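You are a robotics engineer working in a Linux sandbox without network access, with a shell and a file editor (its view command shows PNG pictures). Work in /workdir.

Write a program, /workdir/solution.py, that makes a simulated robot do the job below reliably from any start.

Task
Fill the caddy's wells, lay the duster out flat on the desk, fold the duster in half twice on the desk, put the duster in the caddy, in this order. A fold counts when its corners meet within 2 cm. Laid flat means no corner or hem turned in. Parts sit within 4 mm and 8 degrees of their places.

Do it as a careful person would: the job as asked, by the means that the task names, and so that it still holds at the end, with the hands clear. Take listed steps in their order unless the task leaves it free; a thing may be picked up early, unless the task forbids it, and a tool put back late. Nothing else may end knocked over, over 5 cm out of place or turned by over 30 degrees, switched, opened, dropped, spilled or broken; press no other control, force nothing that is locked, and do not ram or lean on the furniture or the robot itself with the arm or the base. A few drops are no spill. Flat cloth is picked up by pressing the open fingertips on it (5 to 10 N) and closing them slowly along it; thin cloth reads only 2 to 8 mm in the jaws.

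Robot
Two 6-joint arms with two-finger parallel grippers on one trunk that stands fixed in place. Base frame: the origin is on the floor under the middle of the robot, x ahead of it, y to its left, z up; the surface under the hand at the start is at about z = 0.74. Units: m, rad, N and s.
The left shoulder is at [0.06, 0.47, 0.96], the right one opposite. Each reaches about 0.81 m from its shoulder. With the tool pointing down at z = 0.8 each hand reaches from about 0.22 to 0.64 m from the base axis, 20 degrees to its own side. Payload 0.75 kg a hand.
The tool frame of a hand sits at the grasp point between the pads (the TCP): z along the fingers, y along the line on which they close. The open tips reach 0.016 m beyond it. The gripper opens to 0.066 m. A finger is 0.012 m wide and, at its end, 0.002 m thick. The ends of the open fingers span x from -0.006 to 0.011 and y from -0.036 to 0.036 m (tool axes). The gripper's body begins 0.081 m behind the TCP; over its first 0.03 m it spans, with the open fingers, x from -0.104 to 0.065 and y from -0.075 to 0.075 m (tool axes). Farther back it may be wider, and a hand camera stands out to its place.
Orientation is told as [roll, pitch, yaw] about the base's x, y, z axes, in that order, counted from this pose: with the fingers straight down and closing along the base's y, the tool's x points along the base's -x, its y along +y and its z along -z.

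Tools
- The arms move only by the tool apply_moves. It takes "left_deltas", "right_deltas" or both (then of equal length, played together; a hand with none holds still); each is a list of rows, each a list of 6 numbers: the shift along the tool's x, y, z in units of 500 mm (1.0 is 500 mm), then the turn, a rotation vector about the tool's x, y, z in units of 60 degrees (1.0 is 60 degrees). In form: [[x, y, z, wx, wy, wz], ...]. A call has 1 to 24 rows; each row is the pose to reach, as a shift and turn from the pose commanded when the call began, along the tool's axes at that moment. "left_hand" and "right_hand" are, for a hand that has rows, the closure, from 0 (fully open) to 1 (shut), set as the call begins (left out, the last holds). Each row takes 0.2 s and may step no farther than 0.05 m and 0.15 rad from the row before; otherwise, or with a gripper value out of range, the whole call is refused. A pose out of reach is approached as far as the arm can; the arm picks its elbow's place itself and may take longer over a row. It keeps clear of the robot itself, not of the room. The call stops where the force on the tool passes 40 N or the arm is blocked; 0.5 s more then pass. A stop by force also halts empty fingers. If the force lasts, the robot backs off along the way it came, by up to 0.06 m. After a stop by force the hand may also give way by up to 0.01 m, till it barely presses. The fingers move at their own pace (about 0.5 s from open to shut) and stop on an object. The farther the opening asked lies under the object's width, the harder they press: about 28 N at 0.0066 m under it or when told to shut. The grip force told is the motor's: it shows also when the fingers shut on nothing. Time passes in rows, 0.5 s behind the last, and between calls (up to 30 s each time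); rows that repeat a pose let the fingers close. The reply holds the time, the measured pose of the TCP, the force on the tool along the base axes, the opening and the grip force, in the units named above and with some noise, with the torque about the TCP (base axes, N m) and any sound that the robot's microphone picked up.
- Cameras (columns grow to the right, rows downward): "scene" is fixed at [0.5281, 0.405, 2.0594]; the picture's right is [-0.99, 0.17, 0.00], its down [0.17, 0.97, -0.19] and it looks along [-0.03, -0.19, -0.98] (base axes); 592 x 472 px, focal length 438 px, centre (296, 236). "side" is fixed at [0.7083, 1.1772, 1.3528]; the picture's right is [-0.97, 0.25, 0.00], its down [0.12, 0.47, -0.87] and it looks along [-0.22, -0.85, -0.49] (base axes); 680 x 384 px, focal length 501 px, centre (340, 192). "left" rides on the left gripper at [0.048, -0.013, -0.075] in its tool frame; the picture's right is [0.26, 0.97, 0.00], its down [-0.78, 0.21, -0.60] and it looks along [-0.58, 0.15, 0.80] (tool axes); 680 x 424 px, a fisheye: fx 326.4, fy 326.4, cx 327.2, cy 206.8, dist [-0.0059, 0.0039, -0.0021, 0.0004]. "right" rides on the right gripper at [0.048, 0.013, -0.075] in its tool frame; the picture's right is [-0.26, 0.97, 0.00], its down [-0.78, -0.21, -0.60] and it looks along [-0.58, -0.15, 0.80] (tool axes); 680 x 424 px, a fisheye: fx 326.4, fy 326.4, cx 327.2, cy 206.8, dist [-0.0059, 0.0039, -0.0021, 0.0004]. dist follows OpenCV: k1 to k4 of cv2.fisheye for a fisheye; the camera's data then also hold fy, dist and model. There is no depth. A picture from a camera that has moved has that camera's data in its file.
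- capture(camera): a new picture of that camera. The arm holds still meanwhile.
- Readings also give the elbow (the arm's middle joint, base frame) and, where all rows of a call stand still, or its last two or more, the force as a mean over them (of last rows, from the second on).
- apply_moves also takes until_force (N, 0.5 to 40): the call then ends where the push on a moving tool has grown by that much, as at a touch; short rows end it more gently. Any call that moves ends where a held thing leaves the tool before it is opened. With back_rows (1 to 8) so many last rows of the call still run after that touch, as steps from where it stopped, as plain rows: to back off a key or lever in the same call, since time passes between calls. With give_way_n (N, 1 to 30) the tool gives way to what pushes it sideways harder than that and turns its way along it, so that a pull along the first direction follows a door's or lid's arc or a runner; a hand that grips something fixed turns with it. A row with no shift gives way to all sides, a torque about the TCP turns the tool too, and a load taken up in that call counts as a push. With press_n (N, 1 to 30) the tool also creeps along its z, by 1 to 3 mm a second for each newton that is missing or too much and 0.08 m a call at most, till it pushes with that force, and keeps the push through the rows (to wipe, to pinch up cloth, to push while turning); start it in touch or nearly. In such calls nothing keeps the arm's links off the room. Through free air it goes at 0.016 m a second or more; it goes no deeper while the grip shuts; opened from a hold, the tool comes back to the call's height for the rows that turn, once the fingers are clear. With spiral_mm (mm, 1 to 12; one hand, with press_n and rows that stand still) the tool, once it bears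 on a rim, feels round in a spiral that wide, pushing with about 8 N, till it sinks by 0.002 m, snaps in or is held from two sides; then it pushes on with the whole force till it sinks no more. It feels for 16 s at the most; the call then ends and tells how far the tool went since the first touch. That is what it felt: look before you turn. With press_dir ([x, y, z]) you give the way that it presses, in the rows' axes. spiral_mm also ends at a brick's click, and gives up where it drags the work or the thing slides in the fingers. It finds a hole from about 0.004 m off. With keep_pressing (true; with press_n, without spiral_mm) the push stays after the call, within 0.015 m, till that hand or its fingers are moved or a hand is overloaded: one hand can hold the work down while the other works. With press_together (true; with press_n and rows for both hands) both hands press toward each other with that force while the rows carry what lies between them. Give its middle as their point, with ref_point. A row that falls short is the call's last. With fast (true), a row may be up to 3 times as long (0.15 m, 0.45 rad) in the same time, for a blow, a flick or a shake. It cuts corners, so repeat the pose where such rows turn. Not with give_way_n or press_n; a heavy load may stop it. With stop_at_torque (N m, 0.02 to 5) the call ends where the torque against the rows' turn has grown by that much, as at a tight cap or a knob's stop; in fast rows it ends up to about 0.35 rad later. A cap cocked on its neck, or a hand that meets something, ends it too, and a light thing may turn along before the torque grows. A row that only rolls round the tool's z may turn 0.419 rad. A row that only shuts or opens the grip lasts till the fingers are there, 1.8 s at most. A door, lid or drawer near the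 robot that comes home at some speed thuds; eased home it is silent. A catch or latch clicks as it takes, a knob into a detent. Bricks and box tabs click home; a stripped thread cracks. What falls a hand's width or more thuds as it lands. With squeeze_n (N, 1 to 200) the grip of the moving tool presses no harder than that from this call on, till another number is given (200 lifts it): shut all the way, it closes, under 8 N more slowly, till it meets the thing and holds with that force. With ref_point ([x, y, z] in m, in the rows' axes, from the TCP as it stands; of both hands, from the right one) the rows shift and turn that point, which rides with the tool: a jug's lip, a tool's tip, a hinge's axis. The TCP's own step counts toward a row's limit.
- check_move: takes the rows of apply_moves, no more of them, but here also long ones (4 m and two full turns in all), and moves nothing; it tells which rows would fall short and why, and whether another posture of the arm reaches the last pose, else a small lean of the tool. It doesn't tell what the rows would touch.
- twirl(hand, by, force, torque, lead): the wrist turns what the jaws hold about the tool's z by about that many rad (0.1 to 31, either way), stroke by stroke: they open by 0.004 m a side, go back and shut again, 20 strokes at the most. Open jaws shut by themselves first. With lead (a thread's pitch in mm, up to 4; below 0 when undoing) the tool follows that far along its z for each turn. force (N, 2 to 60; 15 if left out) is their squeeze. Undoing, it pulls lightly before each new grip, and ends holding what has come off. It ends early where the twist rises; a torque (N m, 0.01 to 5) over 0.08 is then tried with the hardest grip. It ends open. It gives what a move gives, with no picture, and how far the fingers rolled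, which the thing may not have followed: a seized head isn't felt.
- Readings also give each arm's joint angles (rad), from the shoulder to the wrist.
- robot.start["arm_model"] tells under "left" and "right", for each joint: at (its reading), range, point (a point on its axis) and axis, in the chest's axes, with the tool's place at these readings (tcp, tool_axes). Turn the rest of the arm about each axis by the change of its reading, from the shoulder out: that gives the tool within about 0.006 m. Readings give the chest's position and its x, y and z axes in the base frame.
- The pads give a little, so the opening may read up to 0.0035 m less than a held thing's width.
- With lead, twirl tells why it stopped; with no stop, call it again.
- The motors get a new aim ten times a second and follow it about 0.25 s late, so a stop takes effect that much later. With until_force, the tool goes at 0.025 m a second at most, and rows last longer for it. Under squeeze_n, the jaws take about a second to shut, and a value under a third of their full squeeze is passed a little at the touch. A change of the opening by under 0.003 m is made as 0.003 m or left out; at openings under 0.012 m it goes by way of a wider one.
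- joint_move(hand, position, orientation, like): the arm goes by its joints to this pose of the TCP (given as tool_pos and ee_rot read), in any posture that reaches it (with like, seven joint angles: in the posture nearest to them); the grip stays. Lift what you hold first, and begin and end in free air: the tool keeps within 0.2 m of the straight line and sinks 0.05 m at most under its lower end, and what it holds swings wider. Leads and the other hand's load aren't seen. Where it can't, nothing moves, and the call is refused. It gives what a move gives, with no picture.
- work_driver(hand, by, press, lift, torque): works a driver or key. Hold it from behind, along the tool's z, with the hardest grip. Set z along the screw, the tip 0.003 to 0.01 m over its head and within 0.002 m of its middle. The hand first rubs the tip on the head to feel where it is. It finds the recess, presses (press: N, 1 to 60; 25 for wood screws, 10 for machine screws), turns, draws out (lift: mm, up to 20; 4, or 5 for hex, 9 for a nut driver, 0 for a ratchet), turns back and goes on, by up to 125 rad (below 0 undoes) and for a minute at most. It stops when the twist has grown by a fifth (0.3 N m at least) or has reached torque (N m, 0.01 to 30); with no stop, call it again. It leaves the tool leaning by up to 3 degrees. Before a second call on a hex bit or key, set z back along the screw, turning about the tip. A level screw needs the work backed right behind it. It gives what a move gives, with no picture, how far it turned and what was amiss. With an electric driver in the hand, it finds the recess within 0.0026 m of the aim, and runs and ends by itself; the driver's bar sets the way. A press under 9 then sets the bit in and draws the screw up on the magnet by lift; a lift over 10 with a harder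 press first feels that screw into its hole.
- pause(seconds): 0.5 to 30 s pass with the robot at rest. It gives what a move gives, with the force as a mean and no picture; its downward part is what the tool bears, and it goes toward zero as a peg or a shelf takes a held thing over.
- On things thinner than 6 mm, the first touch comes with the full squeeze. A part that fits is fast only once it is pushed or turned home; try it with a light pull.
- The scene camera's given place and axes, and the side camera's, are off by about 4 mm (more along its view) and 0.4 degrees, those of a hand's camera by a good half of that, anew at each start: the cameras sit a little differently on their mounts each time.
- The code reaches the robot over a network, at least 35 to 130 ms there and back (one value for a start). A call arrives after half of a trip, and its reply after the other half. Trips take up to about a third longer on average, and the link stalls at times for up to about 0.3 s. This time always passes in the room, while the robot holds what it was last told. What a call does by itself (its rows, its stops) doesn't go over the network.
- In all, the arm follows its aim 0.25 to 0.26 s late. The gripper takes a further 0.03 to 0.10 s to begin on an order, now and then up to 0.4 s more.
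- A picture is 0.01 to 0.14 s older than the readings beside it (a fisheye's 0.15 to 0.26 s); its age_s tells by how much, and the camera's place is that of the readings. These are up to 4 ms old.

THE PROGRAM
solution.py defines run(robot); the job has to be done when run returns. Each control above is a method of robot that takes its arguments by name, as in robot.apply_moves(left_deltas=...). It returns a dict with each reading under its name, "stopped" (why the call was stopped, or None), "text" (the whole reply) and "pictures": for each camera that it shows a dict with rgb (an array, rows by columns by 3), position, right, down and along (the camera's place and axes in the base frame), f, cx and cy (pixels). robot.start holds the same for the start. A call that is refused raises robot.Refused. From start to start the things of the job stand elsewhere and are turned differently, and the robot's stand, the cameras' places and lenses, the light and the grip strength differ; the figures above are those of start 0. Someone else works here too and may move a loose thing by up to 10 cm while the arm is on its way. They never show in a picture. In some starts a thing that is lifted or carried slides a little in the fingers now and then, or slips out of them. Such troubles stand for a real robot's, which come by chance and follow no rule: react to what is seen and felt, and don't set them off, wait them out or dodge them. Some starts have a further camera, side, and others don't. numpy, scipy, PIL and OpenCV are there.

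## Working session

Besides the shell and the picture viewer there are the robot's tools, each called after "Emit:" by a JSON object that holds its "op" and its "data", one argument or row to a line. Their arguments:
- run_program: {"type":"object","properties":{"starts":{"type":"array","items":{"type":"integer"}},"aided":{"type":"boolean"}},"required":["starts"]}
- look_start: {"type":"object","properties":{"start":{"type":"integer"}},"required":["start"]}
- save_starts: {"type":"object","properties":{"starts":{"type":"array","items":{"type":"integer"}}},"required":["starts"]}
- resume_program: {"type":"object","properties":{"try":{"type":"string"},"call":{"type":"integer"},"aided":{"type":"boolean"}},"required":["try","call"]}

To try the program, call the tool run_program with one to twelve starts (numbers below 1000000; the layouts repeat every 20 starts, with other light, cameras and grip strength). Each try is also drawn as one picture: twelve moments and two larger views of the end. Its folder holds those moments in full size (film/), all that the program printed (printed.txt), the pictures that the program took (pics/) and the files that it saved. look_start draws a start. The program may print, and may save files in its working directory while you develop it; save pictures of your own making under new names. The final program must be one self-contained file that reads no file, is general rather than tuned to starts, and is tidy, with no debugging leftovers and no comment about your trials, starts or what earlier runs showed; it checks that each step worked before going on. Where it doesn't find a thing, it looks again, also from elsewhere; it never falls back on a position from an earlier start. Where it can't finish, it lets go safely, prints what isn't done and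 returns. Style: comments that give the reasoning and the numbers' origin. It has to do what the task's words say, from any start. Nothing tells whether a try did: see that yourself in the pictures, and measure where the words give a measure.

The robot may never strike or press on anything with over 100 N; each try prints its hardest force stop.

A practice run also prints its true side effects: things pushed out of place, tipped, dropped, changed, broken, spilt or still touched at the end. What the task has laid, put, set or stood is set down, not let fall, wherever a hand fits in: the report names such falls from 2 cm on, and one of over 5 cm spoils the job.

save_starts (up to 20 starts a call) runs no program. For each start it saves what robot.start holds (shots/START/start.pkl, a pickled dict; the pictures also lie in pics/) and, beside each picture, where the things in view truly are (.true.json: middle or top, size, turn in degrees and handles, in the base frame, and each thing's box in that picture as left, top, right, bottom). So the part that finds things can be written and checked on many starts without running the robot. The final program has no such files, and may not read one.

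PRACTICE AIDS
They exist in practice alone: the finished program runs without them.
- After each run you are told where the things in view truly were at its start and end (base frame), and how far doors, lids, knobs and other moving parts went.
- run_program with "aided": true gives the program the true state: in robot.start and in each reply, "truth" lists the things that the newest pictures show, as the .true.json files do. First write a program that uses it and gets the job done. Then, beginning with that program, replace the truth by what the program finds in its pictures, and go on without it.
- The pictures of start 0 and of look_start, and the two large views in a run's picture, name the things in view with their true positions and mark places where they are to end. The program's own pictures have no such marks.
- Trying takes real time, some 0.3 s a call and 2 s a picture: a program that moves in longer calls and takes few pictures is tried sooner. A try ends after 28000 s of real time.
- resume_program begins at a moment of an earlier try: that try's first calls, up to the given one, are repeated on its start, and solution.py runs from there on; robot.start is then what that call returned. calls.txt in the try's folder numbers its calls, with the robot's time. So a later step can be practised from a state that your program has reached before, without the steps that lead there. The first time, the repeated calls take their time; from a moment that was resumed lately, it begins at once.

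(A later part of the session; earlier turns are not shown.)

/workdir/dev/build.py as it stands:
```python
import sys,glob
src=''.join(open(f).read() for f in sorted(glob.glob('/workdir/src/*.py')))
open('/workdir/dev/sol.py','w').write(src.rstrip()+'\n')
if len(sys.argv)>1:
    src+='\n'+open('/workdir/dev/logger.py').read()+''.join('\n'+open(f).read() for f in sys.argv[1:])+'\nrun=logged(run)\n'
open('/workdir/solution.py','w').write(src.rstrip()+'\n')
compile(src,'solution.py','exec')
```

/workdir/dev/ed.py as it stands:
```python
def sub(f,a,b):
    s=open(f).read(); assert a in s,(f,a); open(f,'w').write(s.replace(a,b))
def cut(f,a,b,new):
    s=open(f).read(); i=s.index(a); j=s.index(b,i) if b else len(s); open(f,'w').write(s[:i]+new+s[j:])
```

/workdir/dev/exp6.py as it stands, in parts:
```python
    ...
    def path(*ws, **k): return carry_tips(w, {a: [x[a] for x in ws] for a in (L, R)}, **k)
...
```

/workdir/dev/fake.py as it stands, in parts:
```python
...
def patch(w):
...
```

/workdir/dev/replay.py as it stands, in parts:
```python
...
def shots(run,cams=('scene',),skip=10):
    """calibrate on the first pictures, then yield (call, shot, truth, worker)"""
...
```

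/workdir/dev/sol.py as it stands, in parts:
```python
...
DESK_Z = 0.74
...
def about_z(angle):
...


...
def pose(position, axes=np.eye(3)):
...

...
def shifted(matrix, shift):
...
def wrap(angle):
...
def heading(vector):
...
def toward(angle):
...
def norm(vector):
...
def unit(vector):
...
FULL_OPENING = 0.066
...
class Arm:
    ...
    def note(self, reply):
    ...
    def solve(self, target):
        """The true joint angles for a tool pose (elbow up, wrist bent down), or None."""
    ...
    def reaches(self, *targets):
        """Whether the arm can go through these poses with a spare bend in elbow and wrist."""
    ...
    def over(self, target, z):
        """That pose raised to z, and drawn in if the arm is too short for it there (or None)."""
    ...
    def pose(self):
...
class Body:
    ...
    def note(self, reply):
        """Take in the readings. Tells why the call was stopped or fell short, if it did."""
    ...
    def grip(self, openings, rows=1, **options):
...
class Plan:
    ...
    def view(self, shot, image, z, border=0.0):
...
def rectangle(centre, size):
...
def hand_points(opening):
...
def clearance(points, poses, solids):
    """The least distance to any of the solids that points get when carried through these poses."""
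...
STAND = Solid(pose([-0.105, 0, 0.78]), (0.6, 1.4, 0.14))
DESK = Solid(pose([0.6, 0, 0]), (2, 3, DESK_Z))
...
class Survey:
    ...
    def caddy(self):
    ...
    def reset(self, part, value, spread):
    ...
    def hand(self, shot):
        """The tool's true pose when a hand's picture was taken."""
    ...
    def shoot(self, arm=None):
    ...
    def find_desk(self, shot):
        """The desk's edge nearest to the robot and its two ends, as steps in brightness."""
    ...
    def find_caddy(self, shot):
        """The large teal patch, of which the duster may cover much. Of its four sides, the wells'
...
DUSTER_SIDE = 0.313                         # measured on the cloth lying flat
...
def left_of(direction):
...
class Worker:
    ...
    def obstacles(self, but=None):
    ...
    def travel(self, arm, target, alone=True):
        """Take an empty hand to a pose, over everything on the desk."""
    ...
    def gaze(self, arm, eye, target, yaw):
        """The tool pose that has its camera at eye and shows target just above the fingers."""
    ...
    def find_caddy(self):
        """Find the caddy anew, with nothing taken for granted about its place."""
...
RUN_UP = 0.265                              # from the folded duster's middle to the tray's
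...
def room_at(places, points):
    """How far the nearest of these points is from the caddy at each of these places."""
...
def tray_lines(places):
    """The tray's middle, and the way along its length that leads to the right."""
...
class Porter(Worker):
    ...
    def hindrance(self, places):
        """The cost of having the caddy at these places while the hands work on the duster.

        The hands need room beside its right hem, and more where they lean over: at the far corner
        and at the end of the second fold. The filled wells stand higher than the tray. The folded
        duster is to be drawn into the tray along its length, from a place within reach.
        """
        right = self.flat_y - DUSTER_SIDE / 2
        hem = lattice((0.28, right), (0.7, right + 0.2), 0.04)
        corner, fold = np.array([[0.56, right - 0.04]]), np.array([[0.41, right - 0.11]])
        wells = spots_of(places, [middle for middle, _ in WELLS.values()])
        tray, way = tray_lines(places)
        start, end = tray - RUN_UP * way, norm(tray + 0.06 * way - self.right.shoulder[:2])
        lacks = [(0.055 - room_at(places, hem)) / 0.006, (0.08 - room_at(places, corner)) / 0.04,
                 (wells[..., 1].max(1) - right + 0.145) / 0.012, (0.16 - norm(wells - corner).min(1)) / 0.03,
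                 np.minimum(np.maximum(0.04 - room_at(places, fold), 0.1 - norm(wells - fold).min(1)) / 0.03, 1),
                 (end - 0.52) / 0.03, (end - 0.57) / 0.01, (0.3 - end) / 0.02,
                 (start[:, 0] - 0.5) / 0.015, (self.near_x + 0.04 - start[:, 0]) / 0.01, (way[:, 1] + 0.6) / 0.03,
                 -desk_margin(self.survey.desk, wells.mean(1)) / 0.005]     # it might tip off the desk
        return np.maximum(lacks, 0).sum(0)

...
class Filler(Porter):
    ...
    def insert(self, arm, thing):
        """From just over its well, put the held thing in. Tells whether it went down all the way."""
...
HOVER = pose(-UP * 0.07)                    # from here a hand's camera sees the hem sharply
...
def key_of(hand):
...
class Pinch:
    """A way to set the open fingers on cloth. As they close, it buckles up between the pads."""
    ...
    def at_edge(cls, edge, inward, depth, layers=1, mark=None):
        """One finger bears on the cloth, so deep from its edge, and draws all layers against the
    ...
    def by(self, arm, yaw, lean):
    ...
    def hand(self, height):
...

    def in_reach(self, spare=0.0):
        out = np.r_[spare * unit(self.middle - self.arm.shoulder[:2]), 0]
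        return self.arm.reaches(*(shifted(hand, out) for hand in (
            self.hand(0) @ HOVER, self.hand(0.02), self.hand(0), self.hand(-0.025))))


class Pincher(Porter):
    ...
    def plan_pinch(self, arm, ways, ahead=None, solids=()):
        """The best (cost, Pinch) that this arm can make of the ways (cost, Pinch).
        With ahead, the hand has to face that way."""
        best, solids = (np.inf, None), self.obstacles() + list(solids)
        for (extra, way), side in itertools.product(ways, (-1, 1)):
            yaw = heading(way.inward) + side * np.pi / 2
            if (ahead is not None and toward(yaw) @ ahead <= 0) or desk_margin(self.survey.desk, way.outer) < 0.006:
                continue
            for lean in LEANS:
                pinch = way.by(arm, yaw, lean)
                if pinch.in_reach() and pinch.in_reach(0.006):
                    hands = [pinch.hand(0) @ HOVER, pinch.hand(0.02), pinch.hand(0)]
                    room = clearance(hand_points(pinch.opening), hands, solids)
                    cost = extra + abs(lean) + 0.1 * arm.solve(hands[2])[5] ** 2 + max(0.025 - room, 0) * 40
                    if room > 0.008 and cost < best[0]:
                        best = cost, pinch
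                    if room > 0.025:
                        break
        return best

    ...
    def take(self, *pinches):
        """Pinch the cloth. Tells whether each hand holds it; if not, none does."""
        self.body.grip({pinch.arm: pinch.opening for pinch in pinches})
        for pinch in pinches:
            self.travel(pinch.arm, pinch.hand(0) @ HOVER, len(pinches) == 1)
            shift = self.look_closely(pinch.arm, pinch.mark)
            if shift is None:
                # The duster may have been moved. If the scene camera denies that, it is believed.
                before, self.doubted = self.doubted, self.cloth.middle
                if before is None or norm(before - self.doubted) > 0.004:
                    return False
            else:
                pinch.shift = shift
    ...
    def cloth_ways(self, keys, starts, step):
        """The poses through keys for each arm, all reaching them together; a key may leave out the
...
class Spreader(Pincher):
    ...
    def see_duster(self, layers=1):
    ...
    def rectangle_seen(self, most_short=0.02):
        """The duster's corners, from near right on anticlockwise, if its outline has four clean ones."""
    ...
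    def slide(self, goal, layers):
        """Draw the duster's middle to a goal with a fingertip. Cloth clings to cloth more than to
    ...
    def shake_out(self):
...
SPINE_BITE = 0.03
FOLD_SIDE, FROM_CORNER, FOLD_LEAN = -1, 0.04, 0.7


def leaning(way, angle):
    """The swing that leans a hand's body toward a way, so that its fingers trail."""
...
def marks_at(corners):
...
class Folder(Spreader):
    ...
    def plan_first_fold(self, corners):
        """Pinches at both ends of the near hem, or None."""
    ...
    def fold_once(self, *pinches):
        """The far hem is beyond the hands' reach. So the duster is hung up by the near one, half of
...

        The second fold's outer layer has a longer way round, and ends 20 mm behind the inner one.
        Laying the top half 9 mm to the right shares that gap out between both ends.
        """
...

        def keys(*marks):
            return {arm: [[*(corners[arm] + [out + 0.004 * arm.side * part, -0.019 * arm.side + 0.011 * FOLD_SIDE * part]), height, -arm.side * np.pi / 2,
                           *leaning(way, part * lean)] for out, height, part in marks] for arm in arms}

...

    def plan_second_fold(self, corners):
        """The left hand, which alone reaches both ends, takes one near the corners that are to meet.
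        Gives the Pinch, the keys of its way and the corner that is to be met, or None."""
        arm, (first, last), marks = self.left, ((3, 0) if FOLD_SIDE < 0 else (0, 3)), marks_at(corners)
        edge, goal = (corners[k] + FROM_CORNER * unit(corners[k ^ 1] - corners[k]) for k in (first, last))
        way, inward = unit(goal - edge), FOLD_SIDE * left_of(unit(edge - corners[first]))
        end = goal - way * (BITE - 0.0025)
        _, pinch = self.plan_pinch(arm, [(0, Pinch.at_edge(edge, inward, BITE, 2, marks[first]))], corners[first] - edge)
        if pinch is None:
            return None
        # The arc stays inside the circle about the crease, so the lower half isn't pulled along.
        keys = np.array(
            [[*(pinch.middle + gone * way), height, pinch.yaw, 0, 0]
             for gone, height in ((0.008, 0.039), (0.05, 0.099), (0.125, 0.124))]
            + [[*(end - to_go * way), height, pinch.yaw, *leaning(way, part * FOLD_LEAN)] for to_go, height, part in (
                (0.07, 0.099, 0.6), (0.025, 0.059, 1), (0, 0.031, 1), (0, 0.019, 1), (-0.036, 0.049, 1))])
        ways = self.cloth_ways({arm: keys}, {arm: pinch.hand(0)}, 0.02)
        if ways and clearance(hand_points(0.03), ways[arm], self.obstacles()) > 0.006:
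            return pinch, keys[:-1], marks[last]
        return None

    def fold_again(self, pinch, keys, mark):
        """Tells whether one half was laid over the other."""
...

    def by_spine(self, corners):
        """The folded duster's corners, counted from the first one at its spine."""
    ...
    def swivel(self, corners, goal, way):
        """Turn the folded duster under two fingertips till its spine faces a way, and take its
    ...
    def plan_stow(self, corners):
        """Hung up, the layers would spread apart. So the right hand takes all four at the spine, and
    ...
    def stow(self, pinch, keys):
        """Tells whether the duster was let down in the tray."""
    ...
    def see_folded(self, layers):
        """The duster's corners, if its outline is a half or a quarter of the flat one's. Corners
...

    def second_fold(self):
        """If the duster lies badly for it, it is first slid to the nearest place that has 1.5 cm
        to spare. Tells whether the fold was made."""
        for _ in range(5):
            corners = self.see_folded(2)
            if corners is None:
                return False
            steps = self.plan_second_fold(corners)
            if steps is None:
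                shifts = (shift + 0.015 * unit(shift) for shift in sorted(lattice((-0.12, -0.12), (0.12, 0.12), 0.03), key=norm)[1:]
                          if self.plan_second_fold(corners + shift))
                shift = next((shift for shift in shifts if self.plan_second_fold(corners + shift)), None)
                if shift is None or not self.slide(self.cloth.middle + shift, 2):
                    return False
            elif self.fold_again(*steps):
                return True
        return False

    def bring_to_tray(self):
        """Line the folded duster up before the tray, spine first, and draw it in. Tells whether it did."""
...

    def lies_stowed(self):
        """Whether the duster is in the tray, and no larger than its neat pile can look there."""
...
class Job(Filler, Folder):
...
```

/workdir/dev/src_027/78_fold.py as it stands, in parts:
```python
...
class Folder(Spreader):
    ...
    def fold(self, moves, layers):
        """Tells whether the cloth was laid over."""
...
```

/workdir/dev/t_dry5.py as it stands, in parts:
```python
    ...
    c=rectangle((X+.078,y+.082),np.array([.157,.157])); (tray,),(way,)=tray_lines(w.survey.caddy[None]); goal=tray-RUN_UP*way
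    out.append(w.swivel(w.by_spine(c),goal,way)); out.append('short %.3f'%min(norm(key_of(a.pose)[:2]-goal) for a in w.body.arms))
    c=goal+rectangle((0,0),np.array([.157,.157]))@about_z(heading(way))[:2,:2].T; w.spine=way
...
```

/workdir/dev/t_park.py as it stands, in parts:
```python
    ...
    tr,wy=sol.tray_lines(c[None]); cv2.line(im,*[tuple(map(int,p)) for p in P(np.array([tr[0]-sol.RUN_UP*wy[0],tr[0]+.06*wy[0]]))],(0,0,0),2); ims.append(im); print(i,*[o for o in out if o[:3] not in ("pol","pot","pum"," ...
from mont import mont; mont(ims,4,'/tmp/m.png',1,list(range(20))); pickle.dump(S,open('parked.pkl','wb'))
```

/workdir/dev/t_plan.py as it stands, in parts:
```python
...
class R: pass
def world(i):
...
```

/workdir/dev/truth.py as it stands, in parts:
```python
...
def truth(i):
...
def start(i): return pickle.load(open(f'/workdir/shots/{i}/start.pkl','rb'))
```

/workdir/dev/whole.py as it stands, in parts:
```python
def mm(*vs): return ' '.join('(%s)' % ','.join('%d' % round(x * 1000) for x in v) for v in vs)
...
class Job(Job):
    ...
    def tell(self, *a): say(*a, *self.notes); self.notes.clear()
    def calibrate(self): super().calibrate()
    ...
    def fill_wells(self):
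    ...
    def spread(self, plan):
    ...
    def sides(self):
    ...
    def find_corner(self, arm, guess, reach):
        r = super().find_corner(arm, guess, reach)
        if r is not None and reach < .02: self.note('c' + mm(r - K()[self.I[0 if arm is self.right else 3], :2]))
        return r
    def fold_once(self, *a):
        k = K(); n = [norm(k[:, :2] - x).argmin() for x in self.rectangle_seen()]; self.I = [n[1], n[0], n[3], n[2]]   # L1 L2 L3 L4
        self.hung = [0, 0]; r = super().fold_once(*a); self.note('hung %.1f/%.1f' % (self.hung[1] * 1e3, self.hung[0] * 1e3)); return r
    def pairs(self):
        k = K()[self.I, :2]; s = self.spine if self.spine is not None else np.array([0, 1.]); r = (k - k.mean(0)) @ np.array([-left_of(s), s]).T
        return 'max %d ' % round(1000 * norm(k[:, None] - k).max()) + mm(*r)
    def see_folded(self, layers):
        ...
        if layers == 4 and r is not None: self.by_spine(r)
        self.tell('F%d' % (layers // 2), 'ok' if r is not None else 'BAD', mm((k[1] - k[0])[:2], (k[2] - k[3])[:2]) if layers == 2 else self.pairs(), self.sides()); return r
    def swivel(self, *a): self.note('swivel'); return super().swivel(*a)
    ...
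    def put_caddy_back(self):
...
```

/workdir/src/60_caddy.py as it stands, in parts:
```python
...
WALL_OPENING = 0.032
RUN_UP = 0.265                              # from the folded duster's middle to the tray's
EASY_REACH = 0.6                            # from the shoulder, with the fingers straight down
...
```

```bash
cd /workdir && cat > /tmp/e1.py <<'E'
import sys; sys.path.insert(0,'dev')
from ed import *
f='src/78_fold.py'
sub(f,"FOLD_SIDE, FROM_CORNER, FOLD_LEAN = -1, 0.04, 0.7\n","FROM_CORNER, FOLD_LEAN, END_BITE = 0.04, 0.7, 0.019\n")
sub(f,"""        The second fold's outer layer has a longer way round, and ends 20 mm behind the inner one.
        Laying the top half 9 mm to the right shares that gap out between both ends.""","""        The second fold's outer layer has a longer way round, and ends 20 mm behind the inner one.
        Laying the top half 11 mm to the left shares that gap out between both ends.""")
sub(f,"0.011 * FOLD_SIDE * part","0.011 * part")
cut(f,"    def plan_second_fold(","    def fold_again(",'''    def plan_second_fold(self, corners):
        """The left hand takes the right end near the corners that are to meet the left ones.
        Gives the Pinch, the keys of its way and the corner that is to be met, or None."""
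        arm, marks = self.left, marks_at(corners)
        edge, goal = (corners[k] + FROM_CORNER * unit(corners[k ^ 1] - corners[k]) for k in (0, 3))
        way, ahead = unit(goal - edge), unit(edge - corners[0])
        end = goal - way * (END_BITE - 0.0025)
        _, pinch = self.plan_pinch(arm, [(0, Pinch.at_edge(edge, left_of(ahead), END_BITE, 2, marks[0]))], ahead)
        if pinch is None:
            return None
        # The arc stays inside the circle about the crease, so the lower half isn't pulled along.
        keys = np.array(
            [[*(pinch.middle + gone * way), height, pinch.yaw, 0, 0]
             for gone, height in ((0.008, 0.039), (0.05, 0.099), (0.125, 0.124))]
            + [[*(end - to_go * way), height, pinch.yaw, *leaning(way, part * FOLD_LEAN)] for to_go, height, part in (
                (0.07, 0.099, 0.6), (0.025, 0.059, 1), (0, 0.031, 1), (0, 0.019, 1), (-0.036, 0.049, 1))])
        ways = self.cloth_ways({arm: keys}, {arm: pinch.hand(0)}, 0.02)
        if ways and clearance(hand_points(0.03), ways[arm], self.obstacles()) > 0.006:
            return pinch, keys[:-1], marks[3]
        return None

''')
cut(f,"    def second_fold(","    def bring_to_tray(",'''    def second_fold(self):
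        """The duster is first slid to where the left hand reaches both ends with ease. Tells
        whether the fold was made."""
        place = np.array([self.near_x + 0.035 + DUSTER_SIDE / 4, 0.23])
        for _ in range(6):
            corners = self.see_folded(2)
            if corners is None:
                return False
            steps = self.plan_second_fold(corners) if norm(self.cloth.middle - place) < 0.045 else None
            if steps is None:
                if not self.slide(place, 2):
                    return False
            elif self.fold_again(*steps):
                return True
        return False

''')
f='src/70_pinch.py'
sub(f,'''    def in_reach(self, spare=0.0):''','''    def view(self):
        """The hand's pose for a look at the mark. Its camera sees nothing that lies behind it."""
        ahead = toward(self.yaw)
        return shifted(self.hand(0) @ HOVER, np.r_[ahead * min((self.mark - self.middle) @ ahead, 0), 0])

    def in_reach(self, spare=0.0):''')
sub(f,"            self.hand(0) @ HOVER, self.hand(0.02), self.hand(0), self.hand(-0.025))))","            self.view(), self.hand(0.02), self.hand(0), self.hand(-0.025))))")
sub(f,"hands = [pinch.hand(0) @ HOVER, pinch.hand(0.02), pinch.hand(0)]","hands = [pinch.view(), pinch.hand(0.02), pinch.hand(0)]")
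sub(f,"self.travel(pinch.arm, pinch.hand(0) @ HOVER, len(pinches) == 1)","self.travel(pinch.arm, pinch.view(), len(pinches) == 1)")
f='src/60_caddy.py'
sub(f,'''        The hands need room beside its right hem, and more where they lean over: at the far corner
        and at the end of the second fold. The filled wells stand higher than the tray. The folded
        duster is to be drawn into the tray along its length, from a place within reach.''','''        The hands need room beside its right hem, and more at the far corner, where they lean over.
        The filled wells stand higher than the tray. The folded duster is to be drawn into the tray
        along its length, from a place within reach.''')
sub(f,"corner, fold = np.array([[0.56, right - 0.04]]), np.array([[0.41, right - 0.11]])","corner = np.array([[0.56, right - 0.04]])")
sub(f,"                 np.minimum(np.maximum(0.04 - room_at(places, fold), 0.1 - norm(wells - fold).min(1)) / 0.03, 1),\n","")
f='dev/whole.py'
sub(f,"self.I[0 if arm is self.right else 3]","self.I[3 if arm is self.right else 0]")
sub(f,"self.I = [n[1], n[0], n[3], n[2]]","self.I = [n[2], n[3], n[0], n[1]]")
sub(f,"self.hung = [0, 0]; r = super().fold_once(*a); self.note('hung %.1f/%.1f' % (self.hung[1] * 1e3, self.hung[0] * 1e3)); return r","return super().fold_once(*a)")
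sub(f,"np.array([0, 1.]); r = (k - k.mean(0)) @ np.array([-left_of(s), s]).T","np.array([0, -1.]); r = (k - k.mean(0)) @ np.array([left_of(s), s]).T")
E
python3 /tmp/e1.py && python3 dev/build.py && cd dev && cat > t_dry4.py <<'E'
from t_plan import *; from fake import patch; import pickle,sys
from sol import *
import sol
S=pickle.load(open('parked.pkl','rb'))
for i in range(0,20,int(sys.argv[1]) if sys.argv[1:] else 1):
    w,T=world(i); patch(w); w.survey.reset('caddy',S[i][1],[1,1,1]); y=w.flat_y; x=w.near_x+.005; X=w.near_x+.035
    for t in w.things: t.in_well=True
    out=[i]; p=w.plan_first_fold(rectangle((x+.156,y),np.array([.313,.313]))); out.append(p and w.fold_once(*p))
    for sol.FROM_CORNER,sol.FOLD_LEAN,dy,dx in ((.02,.7,-.04,0),(.06,.3,.04,0),(.02,.7,.03,-.03),(.04,.7,0,0)):
        p=w.plan_second_fold(rectangle((X+.078+dx,.23+dy),np.array([.155,.32])))
        if p:
            wy=w.cloth_ways({w.left:p[1]},{w.left:p[0].hand(0)},.02)[w.left]; out.append((round(p[0].lean,2),key_of(wy[-1])[3:].round(2).tolist()))
        out.append(p and w.fold_again(*p))
    w.spine=np.array([0,-1.])
    c=rectangle((X+.078,.31),np.array([.157,.157])); (tray,),(way,)=tray_lines(w.survey.caddy[None]); goal=tray-RUN_UP*way
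    out.append(w.swivel(w.by_spine(c),goal,way)); out.append('short %.3f'%min(norm(key_of(a.pose)[:2]-goal) for a in w.body.arms))
    c=goal+rectangle((0,0),np.array([.157,.157]))@about_z(heading(way))[:2,:2].T; w.spine=way
    p=w.plan_stow(w.by_spine(c)); out.append(p and (round(p[0].lean,2),w.stow(*p),key_of(w.right.pose)[4:].round(2)))
    print(*out)
E
python3 t_dry4.py 2
```

```text
0 True (np.float64(0.05), [0.0, -0.7, -0.0]) True (np.float64(-0.0), [0.0, -0.3, -0.0]) True (np.float64(-0.0), [0.0, -0.7, -0.0]) True (np.float64(-0.0), [-0.0, -0.7, -0.0]) True True short 0.124 None
2 True (np.float64(0.05), [0.0, -0.7, -0.0]) True (np.float64(-0.0), [0.0, -0.3, -0.0]) True (np.float64(-0.0), [0.0, -0.7, -0.0]) True (np.float64(-0.0), [-0.0, -0.7, -0.0]) True True short 0.122 None
4 True (np.float64(0.05), [0.0, -0.7, -0.0]) True (np.float64(-0.0), [0.0, -0.3, -0.0]) True (np.float64(-0.0), [0.0, -0.7, -0.0]) True (np.float64(-0.0), [-0.0, -0.7, -0.0]) True True short 0.243 None
6 True (np.float64(0.05), [0.0, -0.7, -0.0]) True (np.float64(-0.0), [0.0, -0.3, -0.0]) True (np.float64(-0.0), [0.0, -0.7, -0.0]) True (np.float64(-0.0), [-0.0, -0.7, -0.0]) True True short 0.233 None
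8 True (np.float64(0.05), [0.0, -0.7, -0.0]) True (np.float64(-0.0), [0.0, -0.3, -0.0]) True (np.float64(-0.0), [0.0, -0.7, -0.0]) True (np.float64(-0.0), [-0.0, -0.7, -0.0]) True True short 0.122 None
10 True (np.float64(0.05), [0.0, -0.7, -0.0]) True (np.float64(-0.0), [0.0, -0.3, -0.0]) True (np.float64(-0.0), [0.0, -0.7, -0.0]) True (np.float64(-0.0), [-0.0, -0.7, -0.0]) True True short 0.230 None
12 True (np.float64(0.05), [0.0, -0.7, -0.0]) True (np.float64(-0.0), [0.0, -0.3, -0.0]) True (np.float64(-0.0), [0.0, -0.7, -0.0]) True (np.float64(-0.0), [-0.0, -0.7, -0.0]) True True short 0.122 None
14 True (np.float64(0.05), [0.0, -0.7, -0.0]) True (np.float64(-0.0), [0.0, -0.3, -0.0]) True (np.float64(-0.0), [0.0, -0.7, -0.0]) True (np.float64(-0.0), [-0.0, -0.7, -0.0]) True True short 0.119 None
16 True (np.float64(0.05), [0.0, -0.7, -0.0]) True (np.float64(-0.0), [0.0, -0.3, -0.0]) True (np.float64(-0.0), [0.0, -0.7, -0.0]) True (np.float64(-0.0), [-0.0, -0.7, -0.0]) True True short 0.104 None
18 True (np.float64(0.05), [0.0, -0.7, -0.0]) True (np.float64(-0.0), [0.0, -0.3, -0.0]) True (np.float64(-0.0), [0.0, -0.7, -0.0]) True (np.float64(-0.0), [-0.0, -0.7, -0.0]) True True short 0.085 None
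```

```bash
cd /workdir/dev && cat > t_dry6.py <<'E'
from t_plan import *; from fake import patch; import pickle
from sol import *
import sol
S=pickle.load(open('parked.pkl','rb'))
for i in (0,4,10):
    w,T=world(i); patch(w); w.survey.reset('caddy',S[i][1],[1,1,1]); y=w.flat_y; X=w.near_x+.035
    for t in w.things: t.in_well=True
    (tray,),(way,)=tray_lines(w.survey.caddy[None]); goal=tray-RUN_UP*way; print(i,tray,way,goal)
    c=goal+rectangle((0,0),np.array([.157,.157]))@about_z(heading(way))[:2,:2].T; w.spine=way
    pp=w.plan_pinch
    def spy(arm,ways,ahead=None,solids=()):
        r=pp(arm,ways,ahead,solids); p=ways[0][1]; print('pinch',p.middle,p.inward,p.roll,ahead,r[0],r[1] and (r[1].yaw,r[1].lean))
        for s in (-1,1):
          for lean in (0,.3,.6):
            q=p.by(arm,heading(p.inward)+s*np.pi/2,lean); j=arm.solve(q.hand(0)); print('   ',s,lean,q.in_reach(),None if j is None else j.round(2),round(clearance(hand_points(q.opening),[q.view(),q.hand(.02),q.hand(0)],w.obstacles()),3))
        return r
    w.plan_pinch=spy
    cw=w.cloth_ways
    def spy2(k,s,st):
        r=cw(k,s,st); print('ways',None if r is None else (clearance(hand_points(.035),r[w.right],w.obstacles()),key_of(r[w.right][-1]),k[w.right][-1])); return r
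    w.cloth_ways=spy2
    print(w.plan_stow(w.by_spine(c)) is not None)
E
python3 t_dry6.py; diff src_030/78_fold.py ../src/78_fold.py | grep -n -i -A3 -B3 "spine_bite\|0.075" | head -60
```

```text
0 [ 0.525 -0.307] [ 0.616 -0.788] [ 0.362 -0.098]
pinch [ 0.404 -0.153] [-0.616  0.788] 0.3021368860493982 [-0.061 -0.038] inf None
    -1 0 True [ 0.61  0.73  1.56  0.39  0.91 -0.3 ] 0.008
    -1 0.3 True [ 0.61  0.6   1.87  0.71  0.48 -0.61] 0.007
    -1 0.6 False [ 0.62  0.56  2.11  2.02  0.3  -1.9 ] 0.001
    1 0 True [0.61 0.72 1.59 0.39 0.89 2.83] 0.008
    1 0.3 False [0.62 0.91 1.22 0.28 1.35 2.94] 0.007
    1 0.6 False None 0.001
pinch [ 0.404 -0.153] [-0.616  0.788] 0.3021368860493982 [0.052 0.05 ] inf None
    -1 0 True [ 0.61  0.73  1.56  0.39  0.91 -0.3 ] 0.008
    -1 0.3 True [ 0.61  0.6   1.87  0.71  0.48 -0.61] 0.007
    -1 0.6 False [ 0.62  0.56  2.11  2.02  0.3  -1.9 ] 0.001
    1 0 True [0.61 0.72 1.59 0.39 0.89 2.83] 0.008
    1 0.3 False [0.62 0.91 1.22 0.28 1.35 2.94] 0.007
    1 0.6 False None 0.001
False
4 [ 0.55  -0.348] [ 0.259 -0.966] [ 0.481 -0.092]
pinch [ 0.499 -0.159] [-0.259  0.966] 0.3021368860493982 [-0.071 -0.012] inf None
    -1 0 True [0.5  0.87 1.26 0.36 0.96 0.04] 0.008
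    -1 0.3 True [ 0.54  0.72  1.61  0.44  0.47 -0.03] 0.007
    -1 0.6 False [ 0.6   0.66  1.85  2.24  0.06 -1.8 ] 0.001
    1 0 False None 0.008
    1 0.3 False None 0.007
    1 0.6 False None 0.001
pinch [ 0.499 -0.159] [-0.259  0.966] 0.3021368860493982 [0.067 0.025] inf None
    -1 0 True [0.5  0.87 1.26 0.36 0.96 0.04] 0.008
    -1 0.3 True [ 0.54  0.72  1.61  0.44  0.47 -0.03] 0.007
    -1 0.6 False [ 0.6   0.66  1.85  2.24  0.06 -1.8 ] 0.001
    1 0 False None 0.008
    1 0.3 False None 0.007
    1 0.6 False None 0.001
False
10 [ 0.539 -0.33 ] [ 0.156 -0.988] [ 0.497 -0.068]
pinch [ 0.508 -0.136] [-0.156  0.988] 0.3021368860493982 [-0.072 -0.004] inf None
    -1 0 True [0.53 0.91 1.18 0.34 0.96 0.19] 0.008
    -1 0.3 True [0.59 0.76 1.53 0.3  0.47 0.23] 0.007
    -1 0.6 False [ 0.66  0.7   1.76 -1.3   0.06  1.88] 0.001
    1 0 False None 0.008
    1 0.3 False None 0.007
    1 0.6 False None 0.001
pinch [ 0.508 -0.136] [-0.156  0.988] 0.3021368860493982 [0.069 0.018] inf None
    -1 0 True [0.53 0.91 1.18 0.34 0.96 0.19] 0.008
    -1 0.3 True [0.59 0.76 1.53 0.3  0.47 0.23] 0.007
    -1 0.6 False [ 0.66  0.7   1.76 -1.3   0.06  1.88] 0.001
    1 0 False None 0.008
    1 0.3 False None 0.007
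    1 0.6 False None 0.001
False
1-5,6c5,6
2:< SPINE_BITE = 0.04
3:< DRAW_HEIGHT = 0.075
4----
5:> SPINE_BITE = 0.03
6-> FROM_CORNER, FOLD_LEAN, END_BITE = 0.04, 0.7, 0.019
7-24,25c24,25
8-<         keys = {arm: [key_of(arm.pose) + [*(way * (back * np.sin(angle) + 0.01)), up, 0, 0, 0]
--
63->             if self.lead({arm: keys[4:] + [*(pinch.shift if seen is None else seen), 0, 0, 0, 0]}, 0.015):
64->                 self.slip_out([arm], way, FOLD_LEAN)
65-157c156
66:<                     (-0.17, DRAW_HEIGHT), (-0.06, DRAW_HEIGHT), (end - 0.015, min(DRAW_HEIGHT, 0.075)), (end, 0.045), (end, 0.014))]
67----
68:>                     (-0.17, 0.075), (end - 0.015, 0.075), (end, 0.045), (end, 0.014))]
69-159c158
70-<             if ways and abs(wrap(heading(-ways[arm][-1][:3, 0]) - yaw)) < 0.15:
71----
```

```bash
cd /workdir && sed -i 's/^RUN_UP = 0.265 /RUN_UP = 0.275 /' src/60_caddy.py && python3 dev/build.py && cd dev && python3 t_park.py | cut -c1-150 && python3 t_dry4.py | sed 's/(np.float64([-0-9.]*), \[[^]]*\])//g'; cat ../src/40_survey.py | sed -n '/def find_caddy/,$p'; cat replay.py truth.py
```

```text
0 MOVE[0, -2, -20] r4 MOVE[-16, -6, -20] r7 tray 0.49 hind 0.0 MOVE[16, 8, 40] r7
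1 MOVE[-2, -14, -70] r9 tray 0.44 hind 0.0 MOVE[2, 14, 70] r9
2 MOVE[-4, 0, -60] r8 MOVE[-10, -16, -30] r8 tray 0.49 hind 0.0 MOVE[14, 16, 90] r11
3 STAGE pum:r [ 0.34 -0.03] STAGE dry:l [0.34 0.03] MOVE[0, -2, -90] r11 tray 0.43 hind 0.0 MOVE[0, 2, 90] r11
4 MOVE[-6, 0, 70] r9 tray 0.50 hind 0.0 MOVE[6, 0, -70] r9
5 MOVE[0, -18, -50] r7 tray 0.48 hind 0.0 MOVE[0, 18, 50] r7
6 MOVE[-6, -10, -30] r5 tray 0.47 hind 0.0 MOVE[6, 10, 30] r5
7 MOVE[-4, -8, -50] r7 MOVE[-14, -6, -20] r7 tray 0.50 hind 0.1 MOVE[18, 14, 70] r9
8 MOVE[-2, -6, -100] r12 MOVE[-10, -16, -20] r8 tray 0.50 hind 0.0 MOVE[12, 22, 120] r14
9 MOVE[0, 0, -30] r5 MOVE[-14, -8, -10] r7 tray 0.50 hind 0.1 MOVE[14, 8, 40] r7
10 MOVE[-6, -4, 40] r6 MOVE[-12, -2, 30] r6 tray 0.51 hind 0.0 MOVE[18, 6, -70] r9
11 MOVE[-8, 0, 70] r9 tray 0.50 hind 0.0 MOVE[8, 0, -70] r9
12 MOVE[-8, 0, -60] r8 MOVE[-12, -12, -20] r7 tray 0.50 hind 0.1 MOVE[20, 12, 80] r10
13 MOVE[0, 0, 70] r9 MOVE[-12, -6, 20] r6 tray 0.52 hind 0.0 MOVE[12, 6, -90] r11
14 MOVE[-4, -2, -70] r9 MOVE[-6, -24, -40] r10 tray 0.48 hind 0.0 MOVE[10, 26, 110] r13
15 MOVE[0, 0, 40] r6 STAGE dry:r [ 0.4 -0. ] MOVE[-6, 0, 60] r8 tray 0.51 hind 0.0 MOVE[6, 0, -100] r12
16 MOVE[6, -16, 70] r9 STAGE dry:l [0.34 0.03] MOVE[-20, -2, 20] r8 tray 0.48 hind 0.0 MOVE[14, 18, -90] r11
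17 MOVE[0, 2, 100] r12 MOVE[-16, -2, 30] r7 tray 0.52 hind 0.0 MOVE[16, 0, -130] r14 r2
18 MOVE[-6, -14, 0] l7 STAGE pum:l [0.29 0.06] MOVE[-6, -16, -20] r7 tray 0.50 hind 1.7 MOVE[12, 30, 20] r7 r3 l4
19 MOVE[-2, -2, 10] r3 MOVE[-12, -10, 10] r7 tray 0.49 hind 0.0 MOVE[14, 12, -20] r8
0 True  True  True  True  True True short 0.114 (np.float64(-0.0), True, array([ 0., -0.]))
1 True  True  True  True  True True short 0.236 (np.float64(-0.0), True, array([ 0., -0.]))
2 True  True  True  True  True True short 0.120 (np.float64(-0.0), True, array([ 0., -0.]))
3 True  True  True  True  True True short 0.106 (np.float64(-0.0), True, array([ 0., -0.]))
4 True  True  True  True  True True short 0.119 (np.float64(-0.0), True, array([ 0., -0.]))
5 True  True  True  True  True True short 0.114 (np.float64(-0.0), True, array([ 0., -0.]))
6 True  True  True  True  True True short 0.287 (np.float64(-0.0), True, array([0., 0.]))
7 True  True  True  True  True True short 0.129 (np.float64(-0.0), True, array([-0.,  0.]))
8 True  True  True  True  True True short 0.120 (np.float64(-0.0), True, array([-0.,  0.]))
9 True  True  True  True  True True short 0.125 (np.float64(-0.0), True, array([-0.,  0.]))
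10 True  True  True  True  True True short 0.100 (np.float64(-0.0), True, array([-0.,  0.]))
11 True  True  True  True  True True short 0.104 (np.float64(-0.0), True, array([-0.,  0.]))
12 True  True  True  True  True True short 0.120 (np.float64(-0.0), True, array([ 0., -0.]))
13 True  True  True  True  True True short 0.104 (np.float64(-0.0), True, array([ 0., -0.]))
14 True  True  True  True  True True short 0.117 (np.float64(-0.0), True, array([ 0., -0.]))
15 True  True  True  True  True True short 0.108 (np.float64(-0.0), True, array([ 0., -0.]))
16 True  True  True  True  True True short 0.096 (np.float64(-0.0), True, array([-0.,  0.]))
17 True  True  True  True  True True short 0.102 (np.float64(-0.0), True, array([-0.,  0.]))
18 True  True  True  True  True True short 0.083 (np.float64(0.05), True, array([0., 0.]))
19 True  True  True  True  True True short 0.096 (np.float64(-0.0), True, array([ 0., -0.]))
    def find_caddy(self, shot):
        """The large teal patch, of which the duster may cover much. Of its four sides, the wells'
        one has the most gaps."""
        plan = Plan((0.1, -0.85), (1.05, 0.8), 0.003)
        teal = plan.view(shot, shot.teal, DESK_Z + CADDY_SIZE[2] / 2) > 0.14
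        teal = cv2.morphologyEx(teal.astype(np.uint8), cv2.MORPH_OPEN, disc(2))
        patches = blobs(cv2.morphologyEx(teal, cv2.MORPH_CLOSE, disc(5)), 0.02 / plan.cell ** 2)
        if not patches:
            return False
        corners = cv2.boxPoints(cv2.minAreaRect(plan.xy[patches[0]].astype(np.float32)))
        spots = np.array([[*middle, CADDY_SIZE[2]] for middle, _ in WELLS.values()])
        solid = cv2.GaussianBlur(np.where(shot.yellow > 0.3, 0.2, np.maximum(shot.teal_depth, 0)), (0, 0), 1.5)
        places = [np.r_[corners.mean(0), heading(corners[1] - corners[0]) + k * np.pi / 2]
                  for k in range(4)]
        best = min(places, key=lambda place: sample(solid, shot.project(carry(on_desk(place), spots))).sum())
        self.reset("caddy", best, [0.02, 0.02, 0.1])
        return self.fit(shot, 12)

import sys,pickle; sys.path.insert(0,'/workdir/dev')
import numpy as np, sol
np.set_printoptions(precision=3, suppress=True, linewidth=200)
class Replay:
    def __init__(s,run):
        s.log=pickle.load(open(f'/workdir/runs/{run}/log.pkl','rb')); s.start=s.log[0][2]; s.i=0; s.Refused=Exception
    def __getattr__(s,n):
        def f(**k):
            s.i+=1
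            while s.log[s.i][0]!=n and n=='capture': s.i+=1
            if s.log[s.i][0]!=n: s.i-=1; return next(o for m,_,o in s.log[s.i::-1] if 'left_tool_pos' in o)
            return s.log[s.i][2]
        return f
def truths(o): return {t['name']+('_top' if 'top' in t else ''):t for t in o.get('truth',[])}
def shots(run,cams=('scene',),skip=10):
    """calibrate on the first pictures, then yield (call, shot, truth, worker)"""
    r=Replay(run); w=sol.Worker(r); s=w.survey; n=0; T={}; seen={}
    for i,(name,k,o) in enumerate(r.log):
        T=dict(T,**truths(o))
        if 'left_tool_pos' in o: w.body.note(o)
        if name!='capture' or k['camera']=='side': continue
        n+=1; arm={'left':w.left,'right':w.right}.get(k['camera'])
        if n>skip and k['camera'] not in cams: continue
        shot=sol.Shot(o['pictures'][k['camera']],arm); s.reset('play',0,[.0008]*3+[.004]*3); shot.pose=s.camera(shot,s.state)
        if n==1: s.find_desk(shot)
        elif n==2: s.find_caddy(shot)
        elif n<=skip: seen[arm]=s.fit(shot,20 if seen.get(arm) else 45,n<10) or seen.get(arm)
        else: yield i,shot,T,w
import json,glob,pickle,numpy as np
def truth(i):
    T={}
    for f in glob.glob(f'/workdir/shots/{i}/pics/*.true.json'):
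        for t in json.load(open(f))['things']:
            T[t['name']+('_top' if 'top' in t else '')]=t
    return T
def start(i): return pickle.load(open(f'/workdir/shots/{i}/start.pkl','rb'))
```

```bash
cd /workdir/dev && ls ../shots | tr '\n' ' ' && cat > t_findc.py <<'E'
from t_plan import *; import os,glob
bad=0;n=0
def test(w,shot_pic,T,tag):
    global bad,n
    s=w.survey; shot=shot_pic; ok=s.find_caddy(shot); c=T['caddy']; d=s.caddy-[*c['centre'][:2],np.radians(c['yaw'])]; d[2]=sol.wrap(d[2]); n+=1
    if not ok or sol.norm(d[:2])>.02 or abs(d[2])>.06: bad+=1; print(tag,ok,d)
for i in sorted(map(int,os.listdir('../shots'))):
    r=R(); r.start=start(i); r.capture=lambda camera: r.start; r.Refused=Exception
    w=sol.Job(r); w.survey.find_desk(w.survey.shoot()); test(w,w.survey.shoot(),truth(i),i)
print(n,bad)
for run in sorted(glob.glob('../runs/030*')):
    run=os.path.basename(run); k=0
    for i,shot,T,w in shots(run):
        if max(sol.norm(a.pose[:2,3]-[.13,.23*a.side]) for a in w.body.arms)<.06:
            k+=1
            if k%2: test(w,shot,T,(run,i))
print(n,bad)
E
time python3 t_findc.py
```

```text
0 1 10 11 12 13 14 15 16 17 18 19 2 3 4 5 6 7 8 9 20 0
361 0
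real	0m27.073s
user	0m23.912s
sys	0m2.623s
```

```bash
cd /workdir && cat > dev/exp18.py <<'E'
import hashlib
def variant_of(table, salt=0):
    return table[int(hashlib.md5(np.asarray(LOG.start['pictures']['scene']['rgb']).tobytes() + bytes([salt])).hexdigest(), 16) % len(table)]
def inspect(w):
    w.see_folded(4); c = w.rectangle_seen(0.06)
    if c is None: return False
    p = np.r_[c[3], DESK_Z + 0.008]; arm = w.left
    for eye, yaw in (((-0.01, 0.0, 0.19), 0.0), ((-0.05, 0.11, 0.15), -1.15)):
        v = w.gaze(arm, p + eye, p + [0.02, -0.02, 0], yaw)
        if arm.reaches(v) and clearance(hand_points(0.066), [v], w.obstacles() + [DESK]) > 0.02:
            w.body.grip({arm: FULL_OPENING}); w.travel(arm, v); LOG.capture(camera='left'); w.note('P%d' % (len(LOG.log) - 1))
    return True
def run(robot):
    global FROM_CORNER, FOLD_LEAN, END_BITE
    t0 = time.time(); w = Job(robot); w.calibrate(); w.fill_wells()
    try:
        for n in range(7):
            last = time.time() - t0 > 2900 or n == 6
            if n:
                w.see_duster(2)
                if w.cloth.area < 0.7 * DUSTER_SIDE ** 2: w.shake_out()
            FROM_CORNER, FOLD_LEAN, END_BITE = variant_of([.02, .04, .06], n), variant_of([.3, .7], 10 + n), variant_of([.019, .026], 20 + n)
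            try:
                if w.fold_once(*w.spread(w.plan_first_fold)) and w.second_fold():
                    w.note('VAR', FROM_CORNER, FOLD_LEAN, END_BITE); ok = inspect(w)
                    if last and ok: w.note('STOWED', w.bring_to_tray() and w.lies_stowed())
            except Trouble as e: w.note(e)
            if w.notes: w.tell('--')
            if last: break
        w.put_caddy_back()
    finally:
        if w.notes: w.tell('END')
E
python3 - <<'E'
import sys; sys.path.insert(0,'/workdir/dev')
from ed import *
# less chatter: don't print the repeated F1 line after the slide unless it changed
sub('/workdir/dev/whole.py',"""        self.tell('F%d' % (layers // 2), 'ok' if r is not None else 'BAD', mm((k[1] - k[0])[:2], (k[2] - k[3])[:2]) if layers == 2 else self.pairs(), self.sides()); return r""",
"""        text = ['F%d' % (layers // 2), 'ok' if r is not None else 'BAD', mm((k[1] - k[0])[:2], (k[2] - k[3])[:2]) if layers == 2 else self.pairs(), self.sides()]
        if self.notes[-1:] and self.notes[-1].startswith('slide') and r is not None and layers == 2: self.note(text[2])
        else: self.tell(*text)
        return r""")
E
python3 dev/build.py dev/whole.py dev/exp18.py && cd dev && cat > /tmp/t.py <<'E'
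import sys; sys.path.insert(0,'/workdir/dev')
from t_plan import *; from sol import *
w,T=world(0); arm=w.left
for c in ((.355,.39),(.33,.35),(.39,.42)):
  p=np.r_[c,DESK_Z+.008]
  for eye, yaw in (((-0.01, 0.0, 0.19), 0.0), ((-0.05, 0.11, 0.15), -1.15)):
    v = w.gaze(arm, p + eye, p + [0.02, -0.02, 0], yaw); print(arm.reaches(v),arm.solve(v), clearance(hand_points(0.066), [v], [STAND,DESK]))
E
python3 /tmp/t.py
```

```text
True [-0.134  0.213  2.042 -0.227  1.028  0.041] 0.09362969007704991
True [ 0.19   0.007  2.428 -0.711  0.746  1.924] 0.05134779422877128
True [-0.262  0.169  2.108 -0.251  0.983 -0.066] 0.09362969007704991
True [ 0.037 -0.074  2.53  -0.76   0.665  1.834] 0.02646845315615138
True [-0.045  0.298  1.909 -0.205  1.09   0.108] 0.09362969007704991
True [ 0.267  0.114  2.279 -0.667  0.811  1.943] 0.08541311323347156
```

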